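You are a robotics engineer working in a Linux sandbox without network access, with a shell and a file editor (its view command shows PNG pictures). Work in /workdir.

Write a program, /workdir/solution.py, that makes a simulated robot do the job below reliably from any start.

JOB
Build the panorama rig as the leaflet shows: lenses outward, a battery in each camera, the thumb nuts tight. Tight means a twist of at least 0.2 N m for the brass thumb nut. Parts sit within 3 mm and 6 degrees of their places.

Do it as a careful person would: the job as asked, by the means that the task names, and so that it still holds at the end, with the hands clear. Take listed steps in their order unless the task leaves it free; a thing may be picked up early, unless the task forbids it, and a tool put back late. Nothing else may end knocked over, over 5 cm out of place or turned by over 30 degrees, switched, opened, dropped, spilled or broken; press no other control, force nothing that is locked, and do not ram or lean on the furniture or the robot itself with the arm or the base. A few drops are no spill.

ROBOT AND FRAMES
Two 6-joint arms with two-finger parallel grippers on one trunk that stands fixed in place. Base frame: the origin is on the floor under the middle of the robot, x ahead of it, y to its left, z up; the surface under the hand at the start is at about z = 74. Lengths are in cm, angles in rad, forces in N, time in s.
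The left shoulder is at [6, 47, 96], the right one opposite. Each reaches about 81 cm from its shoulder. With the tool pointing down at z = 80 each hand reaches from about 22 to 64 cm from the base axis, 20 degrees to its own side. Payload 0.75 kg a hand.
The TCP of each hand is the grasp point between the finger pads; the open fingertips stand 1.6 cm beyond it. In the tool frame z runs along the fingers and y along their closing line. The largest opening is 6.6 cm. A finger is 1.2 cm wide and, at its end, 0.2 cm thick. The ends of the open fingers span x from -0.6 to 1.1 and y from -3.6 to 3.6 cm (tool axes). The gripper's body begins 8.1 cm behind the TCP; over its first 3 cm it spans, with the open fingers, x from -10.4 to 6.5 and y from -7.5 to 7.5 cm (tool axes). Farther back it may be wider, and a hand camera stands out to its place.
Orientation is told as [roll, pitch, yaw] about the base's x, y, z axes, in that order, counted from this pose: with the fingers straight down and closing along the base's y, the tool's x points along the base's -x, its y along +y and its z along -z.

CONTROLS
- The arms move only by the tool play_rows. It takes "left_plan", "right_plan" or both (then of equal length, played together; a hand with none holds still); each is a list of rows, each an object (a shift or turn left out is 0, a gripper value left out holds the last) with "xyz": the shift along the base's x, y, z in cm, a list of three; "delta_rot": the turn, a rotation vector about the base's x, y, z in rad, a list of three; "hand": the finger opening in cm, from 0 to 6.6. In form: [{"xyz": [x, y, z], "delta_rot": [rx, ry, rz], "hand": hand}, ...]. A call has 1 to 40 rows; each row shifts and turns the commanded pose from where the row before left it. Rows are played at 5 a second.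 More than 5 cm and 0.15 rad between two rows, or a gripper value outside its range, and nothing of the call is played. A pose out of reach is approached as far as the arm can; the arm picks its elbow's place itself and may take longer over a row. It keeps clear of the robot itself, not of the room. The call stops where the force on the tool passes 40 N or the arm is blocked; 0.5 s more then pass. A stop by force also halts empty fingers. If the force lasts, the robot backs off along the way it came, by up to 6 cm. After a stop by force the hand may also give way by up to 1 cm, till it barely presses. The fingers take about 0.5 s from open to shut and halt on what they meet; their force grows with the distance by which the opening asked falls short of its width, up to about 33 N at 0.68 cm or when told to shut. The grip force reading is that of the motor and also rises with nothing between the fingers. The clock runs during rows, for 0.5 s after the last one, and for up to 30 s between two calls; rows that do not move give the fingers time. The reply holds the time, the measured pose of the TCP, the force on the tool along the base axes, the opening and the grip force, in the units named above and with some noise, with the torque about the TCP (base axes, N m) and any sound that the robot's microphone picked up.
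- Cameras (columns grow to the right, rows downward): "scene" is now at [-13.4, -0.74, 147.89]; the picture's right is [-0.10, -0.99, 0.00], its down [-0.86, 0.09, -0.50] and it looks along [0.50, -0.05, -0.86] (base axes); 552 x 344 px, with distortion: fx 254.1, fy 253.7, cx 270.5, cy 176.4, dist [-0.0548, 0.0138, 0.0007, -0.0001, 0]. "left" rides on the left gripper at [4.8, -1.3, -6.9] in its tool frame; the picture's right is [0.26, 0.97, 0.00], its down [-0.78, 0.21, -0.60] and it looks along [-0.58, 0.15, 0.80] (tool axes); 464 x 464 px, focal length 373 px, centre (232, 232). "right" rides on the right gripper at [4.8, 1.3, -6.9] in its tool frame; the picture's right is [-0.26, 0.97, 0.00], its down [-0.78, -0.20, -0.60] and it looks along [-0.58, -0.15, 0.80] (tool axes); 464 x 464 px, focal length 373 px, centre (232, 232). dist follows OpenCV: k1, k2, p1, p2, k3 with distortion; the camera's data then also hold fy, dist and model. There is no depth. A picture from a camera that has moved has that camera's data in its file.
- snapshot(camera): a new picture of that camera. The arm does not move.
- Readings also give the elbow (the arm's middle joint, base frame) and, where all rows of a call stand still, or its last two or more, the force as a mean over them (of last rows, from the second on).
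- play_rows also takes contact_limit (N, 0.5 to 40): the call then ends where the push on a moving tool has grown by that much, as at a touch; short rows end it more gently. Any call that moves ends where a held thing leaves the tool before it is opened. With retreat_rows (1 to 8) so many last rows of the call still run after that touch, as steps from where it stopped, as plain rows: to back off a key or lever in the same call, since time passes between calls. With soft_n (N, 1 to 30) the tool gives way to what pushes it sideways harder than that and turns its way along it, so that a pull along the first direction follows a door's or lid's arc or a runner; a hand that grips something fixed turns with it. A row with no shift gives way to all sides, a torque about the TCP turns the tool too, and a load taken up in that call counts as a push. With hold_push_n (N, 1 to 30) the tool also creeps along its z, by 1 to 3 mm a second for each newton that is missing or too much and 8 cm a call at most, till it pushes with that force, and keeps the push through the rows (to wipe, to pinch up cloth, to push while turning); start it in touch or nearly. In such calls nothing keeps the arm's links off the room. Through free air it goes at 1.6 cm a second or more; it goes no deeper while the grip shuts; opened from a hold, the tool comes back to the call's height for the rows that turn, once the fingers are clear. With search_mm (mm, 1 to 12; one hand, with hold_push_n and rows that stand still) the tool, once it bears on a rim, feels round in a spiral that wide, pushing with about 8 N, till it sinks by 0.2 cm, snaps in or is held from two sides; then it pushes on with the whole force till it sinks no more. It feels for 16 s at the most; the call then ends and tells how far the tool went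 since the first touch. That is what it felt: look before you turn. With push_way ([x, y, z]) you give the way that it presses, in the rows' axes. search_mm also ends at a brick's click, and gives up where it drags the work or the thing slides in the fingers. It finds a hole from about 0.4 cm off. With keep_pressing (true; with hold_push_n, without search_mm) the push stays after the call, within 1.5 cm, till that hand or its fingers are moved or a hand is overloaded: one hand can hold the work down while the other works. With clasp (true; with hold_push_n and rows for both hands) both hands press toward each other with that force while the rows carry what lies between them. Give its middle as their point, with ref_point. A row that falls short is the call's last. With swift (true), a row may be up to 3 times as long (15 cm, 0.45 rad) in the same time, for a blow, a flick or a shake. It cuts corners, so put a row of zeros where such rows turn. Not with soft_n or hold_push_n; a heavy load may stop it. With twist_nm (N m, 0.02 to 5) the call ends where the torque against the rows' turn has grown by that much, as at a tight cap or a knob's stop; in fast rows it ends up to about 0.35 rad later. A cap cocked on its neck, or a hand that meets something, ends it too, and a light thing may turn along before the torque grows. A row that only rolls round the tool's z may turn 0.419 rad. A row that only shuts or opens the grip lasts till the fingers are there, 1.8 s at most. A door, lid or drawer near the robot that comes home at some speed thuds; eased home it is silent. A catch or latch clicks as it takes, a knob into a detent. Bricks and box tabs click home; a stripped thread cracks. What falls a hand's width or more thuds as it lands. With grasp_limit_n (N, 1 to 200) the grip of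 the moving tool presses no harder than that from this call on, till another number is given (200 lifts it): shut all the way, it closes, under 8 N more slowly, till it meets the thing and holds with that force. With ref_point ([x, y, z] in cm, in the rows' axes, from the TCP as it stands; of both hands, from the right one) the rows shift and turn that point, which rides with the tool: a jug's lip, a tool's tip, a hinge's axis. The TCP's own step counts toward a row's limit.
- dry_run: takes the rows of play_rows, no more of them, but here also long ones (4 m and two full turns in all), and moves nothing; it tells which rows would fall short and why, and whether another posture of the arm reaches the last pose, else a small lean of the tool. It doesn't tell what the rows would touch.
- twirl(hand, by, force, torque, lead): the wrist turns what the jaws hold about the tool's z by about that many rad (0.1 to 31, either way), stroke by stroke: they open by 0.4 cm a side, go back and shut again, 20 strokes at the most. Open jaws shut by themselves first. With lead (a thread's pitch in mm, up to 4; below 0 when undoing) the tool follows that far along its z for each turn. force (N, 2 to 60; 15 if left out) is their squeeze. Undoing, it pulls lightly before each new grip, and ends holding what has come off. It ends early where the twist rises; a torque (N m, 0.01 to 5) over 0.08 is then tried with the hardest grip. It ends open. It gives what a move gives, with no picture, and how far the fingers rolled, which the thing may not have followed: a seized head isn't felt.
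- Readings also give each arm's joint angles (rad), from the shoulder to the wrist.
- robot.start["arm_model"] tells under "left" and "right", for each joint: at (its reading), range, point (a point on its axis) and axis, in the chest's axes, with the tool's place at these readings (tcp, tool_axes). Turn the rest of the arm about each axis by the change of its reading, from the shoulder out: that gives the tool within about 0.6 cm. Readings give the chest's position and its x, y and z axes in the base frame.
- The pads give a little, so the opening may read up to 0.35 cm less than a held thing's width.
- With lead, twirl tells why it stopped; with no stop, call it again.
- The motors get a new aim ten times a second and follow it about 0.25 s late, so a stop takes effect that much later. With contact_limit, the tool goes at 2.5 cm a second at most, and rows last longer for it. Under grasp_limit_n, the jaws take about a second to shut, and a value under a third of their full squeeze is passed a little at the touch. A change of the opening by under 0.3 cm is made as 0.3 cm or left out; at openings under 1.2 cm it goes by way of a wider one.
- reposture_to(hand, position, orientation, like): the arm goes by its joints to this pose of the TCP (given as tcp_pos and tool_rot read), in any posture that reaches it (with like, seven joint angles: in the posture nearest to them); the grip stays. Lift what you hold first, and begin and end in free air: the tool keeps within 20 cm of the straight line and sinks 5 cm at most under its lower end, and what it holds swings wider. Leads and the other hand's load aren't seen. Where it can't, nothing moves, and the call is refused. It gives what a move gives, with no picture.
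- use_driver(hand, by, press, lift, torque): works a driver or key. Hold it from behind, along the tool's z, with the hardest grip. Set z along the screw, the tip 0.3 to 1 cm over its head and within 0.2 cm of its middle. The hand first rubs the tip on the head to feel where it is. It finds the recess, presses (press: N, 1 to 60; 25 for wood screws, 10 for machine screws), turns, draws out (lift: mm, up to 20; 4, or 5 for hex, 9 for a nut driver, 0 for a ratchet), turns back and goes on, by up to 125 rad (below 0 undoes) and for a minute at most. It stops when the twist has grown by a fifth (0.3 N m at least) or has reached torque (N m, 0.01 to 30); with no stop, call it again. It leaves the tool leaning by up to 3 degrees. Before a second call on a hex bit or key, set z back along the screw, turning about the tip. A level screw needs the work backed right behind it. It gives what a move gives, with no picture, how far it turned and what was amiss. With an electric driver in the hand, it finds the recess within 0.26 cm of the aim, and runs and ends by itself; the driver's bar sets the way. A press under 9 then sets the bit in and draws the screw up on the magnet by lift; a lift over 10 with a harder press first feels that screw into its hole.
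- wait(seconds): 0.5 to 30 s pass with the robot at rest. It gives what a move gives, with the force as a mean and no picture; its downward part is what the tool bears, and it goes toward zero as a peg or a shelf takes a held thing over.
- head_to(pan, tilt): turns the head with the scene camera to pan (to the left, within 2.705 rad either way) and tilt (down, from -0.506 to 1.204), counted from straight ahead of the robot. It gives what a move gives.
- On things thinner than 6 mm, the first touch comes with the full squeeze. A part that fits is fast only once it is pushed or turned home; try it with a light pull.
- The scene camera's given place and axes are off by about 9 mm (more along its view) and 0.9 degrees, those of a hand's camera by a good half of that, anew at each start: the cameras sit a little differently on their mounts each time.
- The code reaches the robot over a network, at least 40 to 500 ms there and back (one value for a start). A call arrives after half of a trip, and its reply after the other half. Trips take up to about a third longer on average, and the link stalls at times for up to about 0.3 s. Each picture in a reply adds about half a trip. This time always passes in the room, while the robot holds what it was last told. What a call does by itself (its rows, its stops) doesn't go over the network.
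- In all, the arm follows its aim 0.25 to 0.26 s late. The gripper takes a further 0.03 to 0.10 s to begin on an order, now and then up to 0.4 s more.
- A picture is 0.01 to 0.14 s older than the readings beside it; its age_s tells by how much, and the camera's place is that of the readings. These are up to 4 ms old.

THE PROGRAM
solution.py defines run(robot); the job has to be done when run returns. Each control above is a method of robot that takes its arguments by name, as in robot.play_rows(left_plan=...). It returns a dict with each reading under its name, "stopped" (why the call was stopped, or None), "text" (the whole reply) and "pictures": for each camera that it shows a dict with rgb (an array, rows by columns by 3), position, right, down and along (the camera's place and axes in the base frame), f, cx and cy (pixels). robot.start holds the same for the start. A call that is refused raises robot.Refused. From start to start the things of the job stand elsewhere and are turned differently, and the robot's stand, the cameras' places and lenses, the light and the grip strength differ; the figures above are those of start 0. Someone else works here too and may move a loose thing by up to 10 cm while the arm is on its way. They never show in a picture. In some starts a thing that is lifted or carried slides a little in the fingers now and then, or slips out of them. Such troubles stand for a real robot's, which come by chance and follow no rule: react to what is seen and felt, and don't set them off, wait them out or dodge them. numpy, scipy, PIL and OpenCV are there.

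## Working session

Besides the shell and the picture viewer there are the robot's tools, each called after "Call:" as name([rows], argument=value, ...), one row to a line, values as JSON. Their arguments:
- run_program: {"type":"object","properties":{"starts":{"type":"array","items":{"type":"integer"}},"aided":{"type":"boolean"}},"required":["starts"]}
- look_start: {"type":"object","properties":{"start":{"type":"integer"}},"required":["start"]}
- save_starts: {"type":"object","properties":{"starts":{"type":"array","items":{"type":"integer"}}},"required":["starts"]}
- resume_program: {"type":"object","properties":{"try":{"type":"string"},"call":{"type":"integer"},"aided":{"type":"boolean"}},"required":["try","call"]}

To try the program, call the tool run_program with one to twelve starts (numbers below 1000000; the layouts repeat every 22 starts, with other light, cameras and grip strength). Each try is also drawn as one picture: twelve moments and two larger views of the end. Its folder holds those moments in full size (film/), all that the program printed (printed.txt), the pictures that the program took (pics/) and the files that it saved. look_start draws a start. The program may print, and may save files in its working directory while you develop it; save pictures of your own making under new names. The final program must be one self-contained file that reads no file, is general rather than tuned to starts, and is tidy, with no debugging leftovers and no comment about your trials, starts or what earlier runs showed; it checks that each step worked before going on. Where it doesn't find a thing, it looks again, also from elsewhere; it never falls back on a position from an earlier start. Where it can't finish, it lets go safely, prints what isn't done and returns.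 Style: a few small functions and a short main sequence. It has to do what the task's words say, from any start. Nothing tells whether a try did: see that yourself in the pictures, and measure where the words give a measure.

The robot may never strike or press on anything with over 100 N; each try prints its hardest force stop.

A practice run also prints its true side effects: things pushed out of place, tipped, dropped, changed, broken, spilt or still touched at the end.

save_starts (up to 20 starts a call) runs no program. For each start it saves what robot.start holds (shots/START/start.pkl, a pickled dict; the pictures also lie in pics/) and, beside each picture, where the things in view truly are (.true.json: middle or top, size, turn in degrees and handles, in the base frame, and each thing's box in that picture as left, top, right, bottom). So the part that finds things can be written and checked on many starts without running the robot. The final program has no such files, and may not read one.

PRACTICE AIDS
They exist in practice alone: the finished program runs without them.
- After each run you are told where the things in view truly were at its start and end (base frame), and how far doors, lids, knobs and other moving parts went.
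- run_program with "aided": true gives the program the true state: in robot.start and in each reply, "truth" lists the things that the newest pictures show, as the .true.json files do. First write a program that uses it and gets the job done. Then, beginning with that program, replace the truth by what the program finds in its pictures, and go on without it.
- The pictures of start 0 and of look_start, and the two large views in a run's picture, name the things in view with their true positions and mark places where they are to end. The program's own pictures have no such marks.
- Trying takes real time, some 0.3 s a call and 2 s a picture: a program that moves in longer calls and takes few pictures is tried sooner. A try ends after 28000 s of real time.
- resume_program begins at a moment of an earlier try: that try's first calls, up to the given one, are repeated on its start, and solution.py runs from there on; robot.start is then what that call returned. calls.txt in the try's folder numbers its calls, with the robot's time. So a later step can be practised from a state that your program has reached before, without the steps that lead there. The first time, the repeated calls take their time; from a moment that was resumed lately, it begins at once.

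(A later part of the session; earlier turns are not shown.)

```bash
cd /workdir; cat src/c_shapes.py; cat src/i_job.py
```

```text
# ---------------------------------------------------------------- the things of the job

POCKET_RADIUS, POST_RADIUS = 5.955, 7.8
FLOOR_OF_BASE, WALL_TOP, POST_TOP = 0.875, 2.05, 10.3
POCKETS = [turn(Z * k * PI / 3) @ shift(X * POCKET_RADIUS) for k in range(6)]
POSTS = [turn(Z * (1 + 4 * k) * PI / 6) @ shift(X * POST_RADIUS) for k in range(3)]
UPRIGHT, FLAT, SIDEWAYS, INVERTED = np.eye(4), turn(Y * PI / 2), turn(X * PI / 2), turn(X * PI)
HALF_TURNS = [np.eye(4)] + [turn(axis * PI) for axis in (X, Y, Z)]


def skin(boxes, gap):
    """Points all over the faces of boxes, each given as centre, half sizes and perhaps a yaw."""
    parts = []
    for centre, half, *yaw in boxes:
        grid = np.array([*itertools.product(*(np.linspace(-h, h, int(np.ceil(2 * h / gap)) + 1) for h in half))])
        parts.append(apply(level(*centre, *yaw), grid[(np.abs(grid) > np.array(half) - 1e-6).any(1)]))
    return np.vstack(parts)


class Shape:
    """A kind of thing: the colour mix in which it is bright, its edges, and the boxes that it fills.

    The `cores` hide its own edges; what lies beyond an edge is no brighter than `ground`.
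    """

    def __init__(self, name, colour, edges, boxes, cores=(), gap=0.7, ground=np.inf):
        self.name, self.colour, self.edges, self.ground = name, colour, np.vstack(edges), ground
        self.solids = np.array([slab(*box) for box in boxes])
        self.cores = np.array([slab(*box) for box in cores]).reshape(-1, 6, 4)
        self.corners, points = np.array([skin([box], 99) for box in boxes]), skin(boxes, gap)
        self.points = points[np.unique((points * 2 / gap).round(), axis=0, return_index=True)[1]]
        self.size = np.linalg.norm(points, axis=1).max()


def round_boxes(z, radius, half, count=4):
    a = PI / count / 2
    return [((0, 0, z), (radius * np.cos(a), radius * np.sin(a), half), 2 * a * k) for k in range(count)]


def ring_boxes(count, centre, half, start=0.0):
    yaws = start + np.arange(count) * 2 * PI / count
    return [(apply(turn(Z * yaw), centre), half, yaw) for yaw in yaws]


def base_shape():
    walls = [((4.495, 0), (0.128, 1.872)), ((7.417, 0), (0.13, 1.872)),
             ((6.205, 2.512), (1.025, 0.13)), ((6.205, -2.512), (1.025, 0.13))]
    tops = np.vstack([patch(np.r_[c, WALL_TOP], Z, np.r_[h, 0], gap=0.6) for c, h in walls])
    edges = [around(6, tops), disc(Z * FLOOR_OF_BASE, Z, 9.1, 90)]
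    edges += [placed(post, rod(Z * 1.2, Z * 9.8, 0.28, 0.8, signed=0)) for post in POSTS]
    posts = ring_boxes(3, (POST_RADIUS, 0, POST_TOP / 2), (0.27, 0.27, POST_TOP / 2), PI / 6)
    boxes = round_boxes(FLOOR_OF_BASE / 2, 9.1, FLOOR_OF_BASE / 2, 6) + posts
    for c, h in walls:
        boxes += ring_boxes(6, (*c, 1.45), (*h, WALL_TOP - 1.45))
    return Shape('base', GREY, edges, boxes)


def camera_shape():
    """x is the way the lens looks, z the way the slot opens."""
    body, block, lens = (1.25, 2.3, 3.3), (0.3, 1.32, 1.32), np.array([1.545, 0.4, 1.55])
    edges = [box_edges(0 * Z, body, 0.38), box_edges(lens, block, 0.235, 0.4),
             patch(Z * 3.3, Z, np.array([0.607, 1.66, 0]), gap=0.3),
             disc(lens + X * 0.355, X, 1.16, 14, -1), disc(lens + X * 0.355, X, 0.93, 14)]
    return Shape('camera', (0, -0.5, -0.5), edges, [(0 * Z, body), (lens, block)],
                 [(0 * Z, (1.12, 2.17, 3.17)), (lens - X * 0.15, (0.35, 1.22, 1.22))])


def battery_shape():
    body = (0.55, 1.6, 1.7)
    labels = [patch(face * 0.55 - Z * 0.44, face, np.array([0, 1.35, 1.0]), -1, 0.4) for face in (X, -X)]
    edges = [box_edges(0 * Z, body, 0.14, 0.25), *labels]
    return Shape('battery', (-1, 1.5, -0.5), edges, [(0 * Z, body)], gap=0.6, ground=0.2)


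def tube_shape():
    edges = [rod(Z * -3.6, Z * 3.6, 0.7, 0.3, signed=0), drum(0 * Z, 0.7, 3.75, 20, 0.05, signed=0)[40:],
             disc(Z * 3.75, Z, 0.68, 16), disc(Z * 3.63, Z, 0.355, 12, -1)]
    return Shape('tube', GREY, edges, round_boxes(0, 0.7, 3.75), gap=0.5)


def plate_shape():
    top = Z * 0.48
    ring = np.vstack([disc(top, Z, 6.67, 96), drum(top / 2, 6.67, 0.24, 96)[192:],
                      disc(top, Z, 5.4, 84, -1), drum(top / 2, 5.4, 0.24, 84, bore=True)[168:]])
    knob = [rod(Z * 0.6, Z * 2.5, 1.4, 0.3), drum(Z * 1.43, 1.4, 1.43, 36, 0.35)[:72]]
    ring = ring[np.cos(3 * np.arctan2(ring[:, 1], ring[:, 0])) < 0.87]
    eye = disc(top + X * POST_RADIUS, Z, 1.09, 24)
    arm = [eye[eye[:, 6] > -0.6], disc(top + X * POST_RADIUS, Z, 0.42, 12, -1)]
    for out in (Y, -Y):
        side = along(X * 1.7 + 0.6 * out, X * 5.2 + 0.6 * out, 0.3)
        arm += [mark(side + top, Z, out), outline(side, X, out, -Z)]
    boxes = (ring_boxes(12, (6.0, 0, 0.24), (0.6, 1.7, 0.24)) + ring_boxes(3, (3.5, 0, 0.24), (3.5, 0.6, 0.24))
             + ring_boxes(3, (POST_RADIUS, 0, 0.24), (1, 1, 0.24)) + round_boxes(1.43, 1.4, 1.43))
    return Shape('plate', (0, -1, 1), [ring, *knob, around(3, np.vstack(arm))], boxes, round_boxes(1.7, 1.3, 1.2, 2))


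def nut_shape():
    """The origin is the middle of the knurled head; the collar is below it."""
    edges = [drum(0 * Z, 1.3, 0.49, 28, 0.05), rod(Z * -0.4, Z * 0.4, 1.3, 0.2), drum(Z * -0.75, 0.71, 0.25, 12)[24:],
             disc(Z * 0.5, Z, 0.335, 14, -1), disc(-Z, -Z, 0.3, 14, -1), disc(-Z, -Z, 0.71, 14)]
    return Shape('nut', (0, 1, -1), edges, round_boxes(0, 1.3, 0.5) + round_boxes(-0.75, 0.71, 0.25),
                 round_boxes(0, 1.24, 0.43), gap=0.5)


def holder_shape(name, half, height, slots=0, pegs=()):
    edges = [patch(Z * height, Z, np.r_[half, 0], gap=0.6)]
    edges += [patch(Z * height + Y * 3 * (k - (slots - 1) / 2), Z, np.array([1.74, 0.68, 0]), -1) for k in range(slots)]
    boxes = [(Z * height / 2, (*half, height / 2))] + [((0, y, 2), (0.2, 0.2, 2)) for y in pegs]
    return Shape(name, GREY, edges, boxes)


GREY, MAT_HALF, PEGS = (1 / 3,) * 3, np.array([16.5, 40]), (-5, 0, 5)
BASE, CAMERA, BATTERY = base_shape(), camera_shape(), battery_shape()
TUBE, PLATE, NUT = tube_shape(), plate_shape(), nut_shape()
COLLAR = Shape('collar', GREY, [disc(-Z, -Z, 0.71, 28)], round_boxes(-0.75, 0.71, 0.25))
TRAY, STAND = holder_shape('tray', (2.5, 9.3), 1.6, 6), holder_shape('stand', (1.8, 7.5), 1.0, pegs=PEGS)
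RIG = Shape('rig', GREY, [BASE.edges], round_boxes(5.5, 9.2, 5.5), gap=9)
MAT = Shape('mat', (1, 0, -1), [patch(0 * Z, Z, np.r_[MAT_HALF, 0], gap=1.5)], [(-Z * 0.4, (*MAT_HALF, 0.4))], gap=40)
LEAFLET = Shape('leaflet', (1, 0, -1), [mark(along(Y * -21, Y * 21, 0.5), Z, -X)],
                [((2 * k + 0.8, 0, 1.65 * (k + 1)), (1.1, 21.5, 1.65 * (k + 1))) for k in range(9)], gap=40)


class Thing:
    """Something on the table; once it is fitted, it has a host that it sits in."""

    def __init__(self, shape, pose, host=None):
        self.shape, self.pose, self.host = shape, pose, host
        self.failed_grips, self.times_parked, self.strokes, self.tight = [], 0, 0, False

    @property
    def at(self):
        return self.pose[:3, 3]

    def points(self):
        return apply(self.pose, self.shape.points)

    def gap_to(self, other):
        return distance(np.vstack([self.at, self.points()]), moved(other.pose, other.shape.solids))

    def has_room(self, others):
        """Whether it lies in none of the others; a battery may stick in a fitted camera."""
        return all(self.gap_to(other) > -0.4 or (self.shape is BATTERY and other.shape is CAMERA and other.host)
                   for other in others)


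# ---------------------------------------------------------------- the job

RIG_VIEWS = [(24, -2.4, 0.4, 0), (22, -1.3, 0, 0.25), (22, 0, 0, 0), (22, 1.3, 0, -0.25), (24, 2.4, 0.4, 0)]
PLATE_VIEWS = [(24, -1.5, 0, 0), (24, 0, 0, 0)]
NUT_GRIP, NUT_OPENING = DOWN @ shift([-0.15, 0, -1.15]), 4.0
LEAD, BEARING, TIGHT = 0.1 / (2 * PI), 0.15, 0.23  # the thread's cm per rad; twists in N m


def choose_site(bench):
    """Where on the mat the right hand reaches all of the base from straight above, with the least in the way."""
    room, reach = bench.relief(bench.base, *bench.clutter()).room(), away(bench.right.shoulder)
    cost = np.maximum(reach - 47, 0) ** 2 / 2 - 0.3 * np.minimum(room, 13) + np.maximum(24 - away(HANDOVER), 0)
    cost += 99 * (room < 10.6) + 99 * ~inside(bench.mat.pose, 8 - MAT_HALF, MAT_HALF - 8)
    for thing in bench.clutter():
        cost += np.interp(Relief(bench.mat, [thing]).room(), (10.5, 10.6, 14), (2, 1, 0))
    place = PLACES[cheapest(cost)]
    return level(*place, MAT_TOP, np.arctan2(*(bench.right.shoulder[:2] - place)[::-1]) - PI / 6)


def in_the_way(bench, thing):
    """Whether a thing lies on the site, or where the built rig would keep the hands from it."""
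    rig, fixtures = Thing(RIG, bench.site), bench.others(bench.base, *bench.clutter())
    before, after = (pick_costs(bench.arms, GRIPS[thing.shape], thing, Relief(bench.mat, fixtures + more)).min()
                     for more in ([], [rig]))
    return thing.gap_to(rig) < 1.2 or after > before + 1.5


def prepare_site(bench):
    """Clears the site and brings the base there."""
    bench.site = choose_site(bench)
    log('site',bench.site[:3,3],norm((bench.site[:3,3]-bench.right.shoulder)[:2])) #DEV
    for _ in range(20):
        near = [thing for thing in bench.clutter() if norm(thing.at - bench.site[:3, 3]) < 25]
        if any(bench.park(thing) for thing in near if not thing.times_parked and in_the_way(bench, thing)):
            continue
        if norm(bench.base.at - bench.site[:3, 3]) < 2:
            return
        leg = bench.fetch([bench.base], [bench.site @ spin for spin in spins(3)])
        if leg:
            bench.put(leg.arm, leg.pose)
    raise Stuck('the base could not be brought within reach')


def install(bench, shape):
    """Fills every seat for a kind of part. What has fallen on the rig is taken off first."""
    joint = JOINTS[shape]
    for _ in range(15 + 6 * KINDS[shape].count):
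        mark_state(bench) #DEV
        seats = [(host, seat @ twin) for host, seat in bench.free_seats(shape) for twin in joint.twins]
        if not seats:
            return
        rig = Thing(RIG, bench.base.pose)
        strays = [thing for thing in bench.clutter() + bench.all(TUBE) if thing.gap_to(rig) < -1]
        if any(bench.park(thing) for thing in strays if thing.shape is not shape and thing.times_parked < 4):
            continue
        things = [thing for thing in strays if thing.shape is shape][:1] or bench.required(shape)
        leg = bench.fetch(things, [shift(Z * joint.short) @ host.pose @ seat for host, seat in seats], bench.right)
        if leg:
            insert(bench, leg, *seats[leg.goal])
    raise Stuck(f'a {shape.name} would not go into its place')


def insert(bench, leg, host, seat):
    """Puts the held thing into a seat. If it won't go in, or shifts too much in the fingers, it is set down again."""
    thing, arm, joint = leg.thing, leg.arm, JOINTS[leg.thing.shape]
    for attempt in range(4):
        if not bench.carry(arm, shift(Z * (joint.depth + HOVER)) @ host.pose @ seat):
            return
        hold, view = arm.hold, bench.regard(arm)
        if view is None or not alike(hold, arm.hold, *((0.7, 0.15) if attempt else (2.5, 0.3))):
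            break
        bench.refit(host, view, FIXED, 0, least=0.4)
        if (not alike(inv(leg.grip.pose), arm.hold, 0.5, 0.08)
                and np.isinf(bench.release_costs(arm, [shift(Z * joint.short) @ host.pose @ seat])[0])):
            break
        if enter(arm, host.pose @ seat, joint, feel=attempt > 0):
            bench.let_go(arm)
            thing.pose, thing.host = host.pose @ seat, host
            if not bench.seated(thing, [arm.snap()]):
                log('NOT SEATED') #DEV
                bench.lose(thing)
            return
        if not bench.holding(arm):
            return
    log('GAVE UP',thing.shape.name) #DEV
    bench.put(arm)
    inspect(bench)


def enter(arm, home, joint, feel):
    """Lowers the load into its seat, feeling for the mouth if asked to. Returns whether it went in."""
    lowest = apply(rot_only(home), arm.load.shape.points)[:, 2].min()
    tip = apply(arm.hold @ inv(home), home[:3, 3] + Z * lowest)
    ready, way = shift(Z * (joint.depth + 0.4)) @ home @ inv(arm.hold), joint.depth - joint.short

    def sunk():
        return apply(ready, tip)[2] - 0.4 - apply(arm.tool, tip)[2]

    def note(tag): log('   ',tag,'mm',(apply(arm.tool,tip)-apply(ready,tip)+Z*.4)*10,'rot',np.degrees(rotvec(arm.tool@inv(ready))),'F',arm.reply['right_ft_force'],(arm.reply['stopped'] or '')[25:110]) #DEV
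    if not arm.line(ready, 1.0) or sunk() < -1.4:
        log('BLOCKED',sunk()) #DEV
        return False
    log('    arrived %.2f'%sunk()) #DEV
    arm.settle(ready, tip, 0.12, 5)
    note('ready') #DEV
    arm.line(shift(-Z * 1.4) @ ready, 0.4, start=ready, learn=False)
    note('peck') #DEV
    if sunk() < 0.55 and feel:
        if arm.play([], rest=3, hold_push_n=6, search_mm=4, push_way=[0, 0, -1]):
            arm.fix_aim()
        note('search') #DEV
    reached = 1.0
    for depth in sorted({min(2.0, way), way}):
        if sunk() < reached - 0.45:
            return False
        if sunk() < depth + 0.1:
            arm.sink(depth + 0.2 - sunk())
            note('down') #DEV
        reached = depth
    return sunk() > min(way - 0.45, 0.6 * way)


def inspect(bench):
    """Looks at the rig from round about. Till the plate covers it, just what is seen in its seat counts as fitted."""
    middle = bench.base.at + Z * 6
    views = bench.views_of(bench.right, middle, RIG_VIEWS)
    bench.follow_rig(views)
    for shape in [] if bench.all(PLATE, True) else [CAMERA, BATTERY, TUBE]:
        for thing in bench.all(shape, True):
            if not bench.seated(thing, views):
                log('UNSEATED',shape.name,thing.at) #DEV
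                bench.forget(thing)
    bench.adopt(views)
    bench.search(views, [middle])


def straddle(bench, nut, spin):
    """Brings the open fingers down round a nut, with the wrist at that spin. Returns whether they got there."""
    arm = bench.right
    if arm.adrift:
        arm.fix_aim()
    arm.sink(0, spin - arm.q[5])
    if not bench.refit(nut, arm.snap(), (0.3, 0.3, 0.2, 0.02, 0.02, 0.01), 50, least=0.4):
        return False
    goal = shift(nut.at) @ turn(Z * yaw_of(arm.tool @ DOWN)) @ NUT_GRIP
    if not arm.line(goal, 1.0):
        return False
    arm.settle(goal, Z, 0.12, 5)
    return arm.relax()


def stroke(bench, nut, spin, steps, squeeze=200, until=np.inf):
    """Grips a nut, turns it by some steps or till the wrist's twist passes `until`, and lets go.

    Returns the twists after each step, if the nut was gripped.
    """
    arm, twists = bench.right, []
    if not straddle(bench, nut, spin):
        return twists
    arm.jaws(0, grasp_limit_n=squeeze)
    gripped = 2.25 < arm.opening < 2.8 and apply(arm.tool, Z)[2] > nut.at[2] - 0.6
    log('    grip',(apply(arm.tool,Z)-nut.at)*10,arm.opening,arm.reply['right_grip_force'],'Fz',arm.reply['right_ft_force'][2],'h %.2f'%(nut.at[2]-bench.base.at[2])) #DEV
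    for step in steps * bool(gripped):
        if not arm.sink(LEAD * step, step, rest=0):
            break
        twists.append(arm.twist())
        if twists[-1] > until:
            break
    log('    twists',np.array(twists),(apply(arm.tool,Z)-nut.at)*10,'Fz',arm.reply['right_ft_force'][2],peek(bench,nut)) #DEV
    arm.relax()
    arm.jaws(NUT_OPENING)
    arm.line(shift(Z * 2) @ arm.tool)
    return twists


def tighten(bench, nut):
    """Runs a nut down, in whole strokes while it is surely free, then in steps till it bears; wrenches it tight."""
    arm = bench.right
    above = arm.joints_for(shift(nut.at + Z * 2.5) @ NUT_GRIP)
    if not bench.travel(arm, arm.tool_at(np.r_[above[:5], -2.7]), NUT_OPENING):
        return False
    idle = np.mean([arm.twist() for _ in range(4) if arm.sink(0, 0.28, rest=0)] or 0)
    log('    idle',idle) #DEV
    while nut.strokes < 5 and nut.at[2] > bench.base.at[2] + 9.95:
        if not stroke(bench, nut, -2.75, [5.5], squeeze=8):
            return False
        nut.strokes += 1
    for _ in range(5):
        twists = stroke(bench, nut, -2.75, [0.28] * 19, until=idle + BEARING)
        if not twists:
            return False
        if twists[-1] > idle + BEARING and wrench(bench, nut, idle):
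            return True
    return False


def wrench(bench, nut, idle):
    """Turns a nut that bears with the hardest grip, till the pads slip. Returns whether it took a tight nut's twist."""
    peaks = []
    for spin in (-0.4, -0.2, -0.55, -0.3):
        peaks.append(max(stroke(bench, nut, spin, [0.1] * 8), default=0) - idle)
        log('    peaks',np.array(peaks)) #DEV
        if peaks[-1] < BEARING / 2 or (len(peaks) > 1 and max(peaks) > TIGHT):
            break
    return max(peaks) > TIGHT


def tighten_nuts(bench):
    for _ in range(8):
        nut = next((nut for nut in bench.all(NUT, True) if not nut.tight), None)
        if nut is None:
            return
        bench.follow_rig(bench.views_of(bench.right, bench.all(PLATE, True)[0].at, PLATE_VIEWS))
        mark_state(bench) #DEV
        nut.tight = tighten(bench, nut)
        bench.let_go(bench.right, NUT_OPENING)
        if not nut.tight:
            views = bench.views_of(bench.right, nut.at, CLOSE_VIEWS)
            bench.follow_rig(views)
            if not bench.seated(nut, views):
                bench.lose(nut)
                install(bench, NUT)
    raise Stuck('a nut would not come tight')


def undone(bench):
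    """What is left to do, in words."""
    counts = [(KINDS[shape].count - len(bench.all(shape, True)), f'{shape.name}(s) to fit') for shape in JOINTS]
    counts.append((KINDS[NUT].count - sum(nut.tight for nut in bench.all(NUT, True)), 'nut(s) to tighten'))
    return ', '.join(f'{count} {what}' for count, what in counts if count)


def build(bench):
    """Fits the parts in the leaflet's order; the rig is looked over after each kind."""
    if not bench.all(CAMERA, True):
        prepare_site(bench)
    for _ in range(12):
        shape = next((shape for shape in JOINTS if bench.free_seats(shape)), None)
        if shape is None:
            return
        install(bench, shape)
        if shape is not NUT:
            inspect(bench)
    raise Stuck('the parts would not stay in their places')


def start_over(bench):
    """After a setback: takes the hands clear and finds all loose things anew."""
    bench.withdraw()
    for thing in bench.clutter():
        bench.forget(thing)
    if bench.all(CAMERA, True):
        inspect(bench)
    else:
        bench.search()


def run(robot):
    robot=Counted(robot) #DEV
    bench = Bench(robot)
    for _ in range(3):
        try:
            start_over(bench) if bench.mat else bench.survey()
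            mark_state(bench) #DEV
            build(bench)
            tighten_nuts(bench)
            break
        except (Stuck, robot.Refused) as trouble:
            log('SETBACK',trouble) #DEV
            print(f'Setback: {trouble}')
    bench.withdraw()
    print(f'Not done: {undone(bench)}' if undone(bench) else 'The rig is built and its nuts are tight.')
    log('END',undone(bench)) #DEV
```

```bash
cd /workdir; cat src/h_skills.py
```

```text
# ---------------------------------------------------------------- the bench: moving, looking, picking and putting

HOMES = {'left': level(30, 38, 100) @ DOWN, 'right': level(30, -38, 100) @ DOWN}
OVERVIEW = {'right': [(37, -46), (60, -46), (59, -19), (35, -16)], 'left': [(35, 32), (60, 33), (62, 10), (36, 8)]}
# Ways to look at a place: the distance, and the tool's spin, lean and sway.
BASE_VIEWS = [(22, -2.5, 0.6, 0), (26, -1.5, 0, 0.35), (24, -1.5, 0.3, -0.3), (28, 0, -0.2, 0), (24, 1.5, 0.3, 0.3),
              (26, 1.5, 0, -0.35), (22, 2.5, 0.6, 0)]
CLOSE_VIEWS = [(28, -2.2, 0, 0), (19, -1.3, 0, 0), (19, 0, 0, 0), (19, 1.3, 0, 0), (28, 2.2, 0, 0)]
HANDOVER, HOVER = np.array([38.0, -2.0]), 2.8
# How a thing may lie otherwise than it was taken: slid and swung between the pads.
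HELD = (0.4, 0.12, 0.4, 0.02, 0.12, 0.02)
SLIPS = [shift(PAD + (x, 0, z)) @ turn(Y * swing) @ shift(-PAD)
         for x, z, swing in itertools.product((-0.5, 0, 0.5), np.arange(-0.5, 2.1, 0.5), np.linspace(-0.4, 0.4, 5))]
STABLE = {BASE: [], CAMERA: [UPRIGHT, inv(FLAT), SIDEWAYS, inv(SIDEWAYS)], BATTERY: [UPRIGHT, FLAT, SIDEWAYS],
          TUBE: [UPRIGHT, FLAT], PLATE: [UPRIGHT], NUT: [UPRIGHT, SIDEWAYS]}


class Bench:
    """Both arms, and what is known to stand on the table."""

    def __init__(self, robot):
        self.left, self.right = self.arms = [Arm(robot, side) for side in SHOULDERS]
        self.mat, self.table, self.site, self.things = None, None, None, []

    def others(self, *skipped):
        return [thing for thing in self.things if thing not in skipped]

    def all(self, shape, fitted=False):
        return [thing for thing in self.things if thing.shape is shape and bool(thing.host) == fitted]

    def clutter(self):
        return [thing for shape in (PLATE, CAMERA, BATTERY, NUT) for thing in self.all(shape)]

    def missing(self, shape):
        return KINDS[shape].count - sum(thing.shape is shape for thing in self.things)

    def required(self, shape):
        """The loose things of a kind, of which there has to be one."""
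        if not self.all(shape):
            self.search()
        if not self.all(shape):
            raise Stuck(f'a {shape.name} was not found')
        return self.all(shape)

    @property
    def base(self):
        return self.required(BASE)[0]

    def free_seats(self, shape):
        joint = JOINTS[shape]
        return [(host, seat) for host in self.all(joint.host, joint.host is not BASE) for seat in joint.seats
                if all(norm(thing.at - (host.pose @ seat)[:3, 3]) > 1.5 for thing in self.all(shape, True))]

    def relief(self, *skipped):
        return Relief(self.mat, self.others(*skipped))

    def send_home(self, arm):
        for _ in range(4):
            if alike(arm.tool, HOMES[arm.side], 5, PI):
                return
            self.fly(arm, HOMES[arm.side])
        raise Stuck(f'the {arm.side} arm could not get out of the way')

    def travel(self, arm, goal, opening=None, land=True):
        self.send_home(self.left if arm is self.right else self.right)
        return self.fly(arm, goal, opening, land)

    def off_wall(self, pose, points):
        """The pose, shifted as far as it takes to keep the points that it carries clear of the wall on the right."""
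        frame = self.mat.pose if self.mat else UPRIGHT
        return shift(frame[:3, 1] * max(WALL_Y + 2.3 - apply(inv(frame) @ pose, points)[:, 1].min(), 0)) @ pose

    def fly(self, arm, goal, opening=None, land=True):
        """Up, across and down to the goal, no higher than the things on the way ask; higher after a stop."""
        end = arm.joints_for(goal)
        count = int(max(np.abs(end - arm.q).max() / 0.11, norm((goal - arm.tool)[:3, 3]) / 1.5)) + 2
        points = hand_points(max(arm.opening, opening or 0))
        if arm.load:
            load = apply(arm.hold, arm.load.shape.points)
            points = np.vstack([points, load, load + Z * 1.2])  # it may slide down in the fingers
        poses = np.array([self.off_wall(arm.tool_at(q), points) for q in np.linspace(arm.q, end, count)])
        lowest = (poses[:, 2, :3] @ points.T).min(1) + poses[:, 2, 3]
        needs = 88 - lowest
        if self.mat:
            needs = np.maximum(self.relief(arm.load).depths(poses, points)[:, -1] + 0.6, MAT_TOP + 1.6 - lowest)
        needs = np.max([np.r_[needs[1:], 0], needs, np.r_[0, needs[:-1]]], 0) + 2 * arm.adrift
        heights = np.minimum(np.maximum.accumulate(needs), np.maximum.accumulate(needs[::-1])[::-1])
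        if heights[0] > 0.3 and not arm.rise(heights[0]):
            return False
        if arm.adrift:
            arm.fix_aim()
        if not arm.follow([arm.raised(T, h) for T, h in zip(poses, heights)][1:], opening=opening):
            return False
        if not land or alike(shift(Z * heights[-1]) @ poses[-1], arm.tool_at(end), 0.1, PI):
            return True
        return arm.follow([arm.raised(goal, h) for h in np.arange(0, heights[-1] + 0.01, 1.5)[::-1]], 1.5)

    def views_of(self, arm, target, ways):
        goals = [arm.viewpoint(np.array(target), *way, 85 if self.mat else 91) for way in ways]
        goals = [self.off_wall(goal, hand_points(WIDE)) for goal in goals if goal is not None]
        return [arm.snap() for goal in goals if self.travel(arm, goal, WIDE, not self.mat)]

    def overview(self, arm, spins=(-1.9, 0, 1.9)):
        return [view for k, place in enumerate(OVERVIEW[arm.side])
                for view in self.views_of(arm, (*place, 76), [(32, spin, 0, 0) for spin in spins[::1 - 2 * (k % 2)]])]

    def survey(self):
        """Calibrates the arms on the base and finds everything on the table."""
        views = self.overview(self.right)
        base = spot_base(views)
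        if base is not None:
            views += self.views_of(self.right, base[:3, 3] + Z, BASE_VIEWS)
        views += self.overview(self.left)
        if base is None:
            base = spot_base(views + self.overview(self.right, (-1, 1)))
            if base is None:
                raise Stuck('the base was not found')
            views += self.views_of(self.right, base[:3, 3] + Z, BASE_VIEWS)
        views += self.views_of(self.left, base[:3, 3] + Z, BASE_VIEWS)
        for reach in (40, 0):
            sightings = [sight_base(view, base, reach, np.linspace(-0.12, 0.12, 7)) for view in views]
            if not any(sightings):
                raise Stuck('the base was not seen well enough')
            base = calibrate(self.arms, [sighting for sighting in sightings if sighting])
            for view in views:
                view.locate()
            near = nearest_views(views, base[:3, 3])
            twins = [base @ twin for twin in KINDS[BASE].twins]
            base = max(twins, key=lambda pose: Fit(BASE, pose, near, (), (5, 3, 2)).merit)
        self.site, self.things = base, [Thing(BASE, base)]
        self.mat, leaflet, tray, stand = find_fixtures(views, self.base)
        self.things += [leaflet, tray, stand] + [Thing(TUBE, stand.pose @ shift([0, y, 4.75])) for y in PEGS]
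        self.table = inside(self.mat.pose, (-21, -61), (45, 61)) & ~inside(leaflet.pose, (0, -22), (40, 22))
        self.search(views)

    def seated(self, thing, views):
        """Whether the views show a thing in its seat; a nut may be some way down its thread."""
        fit = Fit(thing.shape, thing.pose, views, self.others(thing), (8, 5, 3, 2, 2), SEATED)
        log('  seated',thing.shape.name,'%.2f'%fit.support,fit.count,(fit.pose-thing.pose)[:3,3],np.degrees(rotvec(fit.pose@inv(thing.pose)))); views and show(views[len(views)//2],[(thing.shape,fit.pose)],self.others(thing)) #DEV
        slack = 0.8 if thing.shape is NUT else 0.45
        return fit.support > 0.48 and fit.hits > 12 and alike(fit.pose, thing.pose, slack, 0.1)

    def follow_rig(self, views):
        """Finds the rig anew where the views show it; by its plate, once that is on."""
        for part in (self.all(PLATE, True) or self.all(BASE))[:1]:
            shape, near = part.shape, nearest_views(views, part.at)
            finds = hunt(near, shape, UPRIGHT, part.at[2], KINDS[shape].rests[0][2], THIRD_CIRCLE, 1) if near else []
            guesses = [part.pose] + [pose for _, pose in finds]
            fit = max((identify(shape, guess, near, self.others(part)) for guess in guesses), key=lambda fit: fit.merit)
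            change = min((fit.pose @ spin @ inv(part.pose) for spin in spins(6 if shape is BASE else 3)),
                         key=lambda T: abs(yaw_of(T)))
            log('rig',shape.name,'%.2f'%fit.support,fit.count,(fit.pose-part.pose)[:3,3],np.degrees(rotvec(change))) #DEV
            if fit.support > 0.5 and fit.hits > 80:
                base = change @ self.base.pose
                self.place(self.base, level(*base[:2, 3], self.base.at[2], yaw_of(base)))

    def adopt(self, views):
        """Counts the missing things that the views show in a seat as fitted."""
        for shape in JOINTS:
            for host, seat in self.free_seats(shape):
                thing = Thing(shape, host.pose @ seat, host)
                if self.missing(shape) and self.seated(thing, nearest_views(views, thing.at)):
                    log('ADOPTED',shape.name,thing.at) #DEV
                    self.things.append(thing)

    def find(self, views, inspected, lost):
        """Adds the missing things that the views show lying loose, and returns the places of doubtful ones."""
        doubtful = []
        for shape in filter(self.missing, KINDS):
            hints = []
            if inspected and shape in (CAMERA, BATTERY, NUT):
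                hints += tumbled(shape, views, self.things, inspected[-1])
            if lost and lost.shape is shape:
                hints += [shift(-Z * fall) @ lost.pose for fall in np.arange(0, lost.at[2] - TABLE, 1.5)]
            for fit in find_loose(shape, views, self.things, self.missing(shape), self.table, hints):
                thing = Thing(shape, fit.pose)
                seen_closely = any(norm((thing.at - place)[:2]) < 4 for place in inspected)
                sure = fit.support > KINDS[shape].sure and fit.hits > 60
                if self.missing(shape) and thing.has_room(self.things):
                    if sure or (seen_closely and fit.support > 0.47):
                        self.things.append(thing)
                    elif not seen_closely:
                        doubtful.append(thing)
        return [thing.at for thing in doubtful if self.missing(thing.shape)]

    def search(self, views=(), inspected=(), lost=None):
        """Looks for what is missing: closely where a thing was lost and at doubtful finds, then all over the table."""
        views, inspected, sweeps = list(views), list(inspected), [self.right, self.left]
        places = self.find(views, inspected, lost) if views else [lost.at] if lost else []
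        while any(map(self.missing, KINDS)):
            place = places[0] if places else (lost or self.mat).at
            log('search',{s.name:self.missing(s) for s in KINDS if self.missing(s)},places[:3]) #DEV
            if places and len(inspected) < 7 - 2 * len(sweeps):
                on_rig = norm((place - self.site[:3, 3])[:2]) < 10
                inspected.append(np.r_[place[:2], np.clip(place[2], 76, 81 if on_rig else 76)])
                nearer = min(self.arms, key=lambda arm: norm(arm.shoulder - place))
                views += self.views_of(nearer, inspected[-1], CLOSE_VIEWS)
            elif sweeps:
                sweeps.sort(key=lambda arm: norm(arm.shoulder - place))
                views += self.overview(sweeps.pop(0), (-2.3, -0.8, 0.8, 2.3))
            else:
                return
            self.follow_rig(views)
            self.adopt(views)
            places = self.find(views, inspected, lost)

    def forget(self, thing):
        self.things.remove(thing)
        for part in [part for part in self.things if part.host is thing]:
            self.forget(part)

    def lose(self, thing):
        """Finds a thing anew, from all sides."""
        log('LOST',thing.shape.name,thing.at) #DEV
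        self.forget(thing)
        self.search(lost=thing)

    def refit(self, thing, view, spread=RESTING, reach=30, twins=(UPRIGHT,), least=0.5):
        """Corrects a thing's pose from one view, if that shows it."""
        others = self.others(thing)
        guesses = [thing.pose] + ([nudge([view], thing.shape, thing.pose, others, reach)] if reach else [])
        fit = best_fit(thing.shape, guesses, [view], others, (8, 5, 3, 2, 2), spread, favour=0.02)
        if len(twins) > 1:
            guesses = [fit.pose @ twin for twin in twins]
            fit = best_fit(thing.shape, guesses, [view], others, (5, 3, 2), spread, favour=0.12)
            fit = check_collar(fit, [view], others)
        log('  refit',thing.shape.name,'%.2f'%fit.support,fit.count,(fit.pose-thing.pose)[:3,3],np.degrees(rotvec(fit.pose@inv(thing.pose)))); show(view,[(thing.shape,fit.pose)],others) #DEV
        if fit.support > least:
            self.place(thing, fit.pose)
        return fit.support > least

    def place(self, thing, pose):
        """Takes note of a thing's pose; all that is fitted to it goes along."""
        for part in self.things:
            if part.host is thing:
                self.place(part, pose @ inv(thing.pose) @ part.pose)
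        thing.pose = pose

    def holding(self, arm):
        """Whether the load is still between the fingers; if it isn't, it is looked for."""
        thing = arm.load
        if arm.opening < arm.width - 0.45:
            arm.load = None
            self.lose(thing)
        return arm.load is not None

    def regard(self, arm):
        """Corrects how the load lies in the fingers. Returns the view, if it showed the load."""
        thing, view = arm.load, arm.snap()
        rough = [Fit(thing.shape, view.tool @ slip @ arm.hold, [view], (), (12, 8, 5, 3), HELD, view.tool)
                 for slip in SLIPS]
        guesses = [view.tool @ arm.hold] + [fit.pose for fit in sorted(rough, key=lambda fit: -fit.merit)[:6]]
        fit = best_fit(thing.shape, guesses, [view], (), (8, 5, 3, 2, 2), HELD, view.tool, favour=0.06)
        log('  hold',thing.shape.name,'%.2f'%fit.support,fit.count,(inv(view.tool)@fit.pose-arm.hold)[:3,3],np.degrees(rotvec(inv(view.tool)@fit.pose@inv(arm.hold))),arm.opening); show(view,[(thing.shape,fit.pose)],[]) #DEV
        if fit.support < 0.4:
            return None
        thing.pose, arm.hold = fit.pose, inv(view.tool) @ fit.pose
        return view

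    def pick(self, thing, arm, grip):
        """Looks at a thing from close by and takes it, unless it lies otherwise than was planned for."""
        planned = thing.pose @ grip.pose
        if not self.travel(arm, planned @ shift(-Z * LOOK), grip.span + GAP):
            thing.failed_grips.append(grip)
            return False
        if not self.refit(thing, arm.snap(), twins=KINDS[thing.shape].twins):
            self.lose(thing)
            return False
        goal = thing.pose @ grip.pose
        if norm((goal - planned)[:3, 3]) > 0.7 or norm(rotvec(inv(planned) @ goal)) > 0.2:
            return False
        near = goal @ shift(-Z * 2.5)
        if arm.line(near):
            arm.settle(near, Z, 0.2, 3)
            if arm.line(goal, 1.0, start=near) and arm.settle(goal, Z, 0.25, 2):
                off = apply(inv(goal) @ arm.tool, PAD) - PAD
                arm.jaws(0, grasp_limit_n=200)
                log('  shut',thing.shape.name,arm.side,off,arm.opening,grip[1:],'lean %.0f'%np.degrees(np.arccos(-goal[2,2]))) #DEV
                if grip.width - 0.45 < arm.opening < grip.span + 0.3:
                    arm.load, arm.width, arm.hold = thing, grip.width, shift(-off * [1, 0, 1]) @ inv(grip.pose)
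                    return True
        log('MISSED',thing.shape.name,apply(inv(goal) @ arm.tool, PAD) - PAD,arm.reply[arm.side+'_ft_force']) #DEV
        thing.failed_grips.append(grip)
        self.let_go(arm, grip.span + GAP)
        return False

    def let_go(self, arm, opening=None):
        arm.load = None
        arm.jaws(opening or arm.opening + 0.1 + RELEASE)
        if not arm.line(arm.tool @ shift(-Z * LOOK), 1.5):
            arm.rise(LOOK)

    def carry(self, arm, pose):
        """Takes the load to a pose. Returns whether it is still held."""
        for _ in range(4):
            arrived = self.travel(arm, pose @ inv(arm.hold))
            if not arrived:
                arm.play([], rest=2)
            if not self.holding(arm) or arrived:
                return arm.load is not None
        raise Stuck(f'the {arm.load.shape.name} could not be carried')

    def release_costs(self, arm, poses, backs=(0, 0.5)):
        """The cost of letting the load go at each pose, held as it is; the fingers may be a little in the way."""
        grips = [Grip(inv(arm.hold) @ shift(-Z * back), arm.width, arm.opening, 5 * back) for back in backs]
        return grip_costs(arm, grips, poses, self.relief(arm.load), gap=RELEASE).min(1)

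    def landing(self, arm):
        """A free place for the load: level if the hand can turn so, else as it hangs."""
        thing = arm.load
        for attitude in levelled(thing.shape, thing.pose), thing.pose:
            poses = resting(thing.shape, self.spots(thing.shape, 2), [rot_only(attitude)], self.relief(thing))
            costs = self.release_costs(arm, poses, (0, 0.5, 1, 2))
            if np.isfinite(costs).any():
                return poses[costs.argmin()]
        raise Stuck(f'no place was found for the {thing.shape.name}')

    def put(self, arm, pose=None):
        """Sets the load down at a pose or on any free place, and sees how it stands; from all sides if in doubt."""
        thing, sure = arm.load, pose is not None
        for attempt in range(3):
            if pose is None or (attempt and np.isinf(self.release_costs(arm, [pose])[0])):
                pose = self.landing(arm)
                log('  landing',pose[:3,3]) #DEV
            if not self.carry(arm, shift(Z * HOVER) @ pose):
                return
            hold = arm.hold
            sure &= self.regard(arm) is not None
            if alike(hold, arm.hold, 1.0, 0.08):
                break
        goal = pose @ inv(arm.hold)
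        if arm.line(shift(Z * 0.7) @ goal, 1.0):
            arm.line(shift(Z * -0.3) @ goal, 0.5, learn=False)
        log('  down',(thing.pose-pose)[:3,3]) #DEV
        sure &= alike(thing.pose, pose, 1.2, 0.15)
        self.let_go(arm)
        thing.pose = shift((thing.at - pose[:3, 3]) * [1, 1, 0]) @ pose
        if not (sure and self.refit(thing, arm.snap())):
            self.lose(thing)

    def spots(self, shape, handovers=0):
        """Free flat places for a thing: a handy one for each arm, and some that both arms reach."""
        relief, foot = self.relief(), shape.size - (shape is CAMERA)
        room, (left, right) = relief.room(), (away(arm.shoulder) for arm in self.arms)
        on_mat = inside(self.mat.pose, min(foot, 3) - MAT_HALF, MAT_HALF - min(foot, 3))
        free = on_mat | ~inside(self.mat.pose, -MAT_HALF - foot - 1.5, MAT_HALF + foot + 1.5)
        free &= inside(self.mat.pose, (-14, -53), (40, 53)) & (room > foot + 1) & (away(self.site[:, 3]) > foot + 10.5)
        crowding = 2 * ~on_mat - 1.5 * np.minimum(room, foot + 5)
        hindrance = 2 * np.maximum(19 - away(self.site[:, 3]), 0) + np.maximum(foot + 9 - away(HANDOVER), 0)
        wishes = [hindrance + (right - 44) ** 2 / 15, hindrance + (left - 47) ** 2 / 15]
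        spots = []
        for wish in wishes + [left + 5 * np.maximum(right - 56, 0)] * handovers:
            cell = cheapest(np.where(free, wish + crowding, np.inf))
            spots += [np.r_[PLACES[cell], relief.floor[cell]]] if free[cell] else []
            free &= away(PLACES[cell]) > 3.5
        return spots

    def park(self, thing):
        """Takes a thing by any grip to a handy place, lying as it does. Returns whether there was a way to try."""
        grips, relief = GRIPS[thing.shape] + rough_grips(thing), self.relief(thing)
        picks = pick_costs(self.arms, grips, thing, relief)
        few = np.argsort(picks.min(0))[:200]
        goals = resting(thing.shape, self.spots(thing.shape), [rot_only(thing.pose)], relief)
        leg = route(self.arms, [grips[k] for k in few], [(thing, picks[:, few])], [], goals, relief) if goals else None
        if leg: log('park',thing.shape.name,thing.at,leg.arm.side,'->',leg.pose[:3,3],leg.grip[1:]) #DEV
        if leg and self.pick(*leg[:3]):
            thing.times_parked += 1
            self.put(leg.arm, leg.pose)
        return leg is not None

    def make_way(self, things):
        """Parks one of some things that no good grip takes, or else a neighbour of theirs."""
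        def gap(thing):
            return min(norm(thing.at - other.at) for other in things)

        near = [thing for thing in self.clutter() if gap(thing) < 22 and thing.times_parked < 4]
        if not any(map(self.park, sorted(near, key=lambda thing: gap(thing) + 6 * thing.times_parked))):
            raise Stuck(f'no way was found to take a {things[0].shape.name}')

    def fetch(self, things, goals, fitter=None):
        """Does one leg of the way of one of the things to one of the goals.

        The last leg is returned, with the thing still in the hand.
        """
        shape, relief = things[0].shape, self.relief(*things[:len(things) == 1])
        starts = [(thing, pick_costs(self.arms, GRIPS[shape], thing, self.relief(thing))) for thing in things]
        stops = resting(shape, self.spots(shape, 3), STABLE[shape], self.relief())
        leg = route(self.arms, GRIPS[shape], starts, stops, goals, relief, fitter)
        if leg: log('leg',shape.name,leg.thing.at,leg.arm.side,'->',leg.pose[:3,3],leg.goal) #DEV
        if leg is None:
            self.make_way(things)
        elif self.pick(*leg[:3]):
            if leg.goal is not None:
                return leg
            self.put(leg.arm, leg.pose)
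        return None

    def withdraw(self):
        """Sets down what is held and takes both hands clear."""
        for arm in self.arms:
            try:
                if arm.load:
                    self.put(arm)
                self.send_home(arm)
            except (Stuck, arm.robot.Refused) as trouble:
                print(f'The {arm.side} hand could not withdraw: {trouble}')
```

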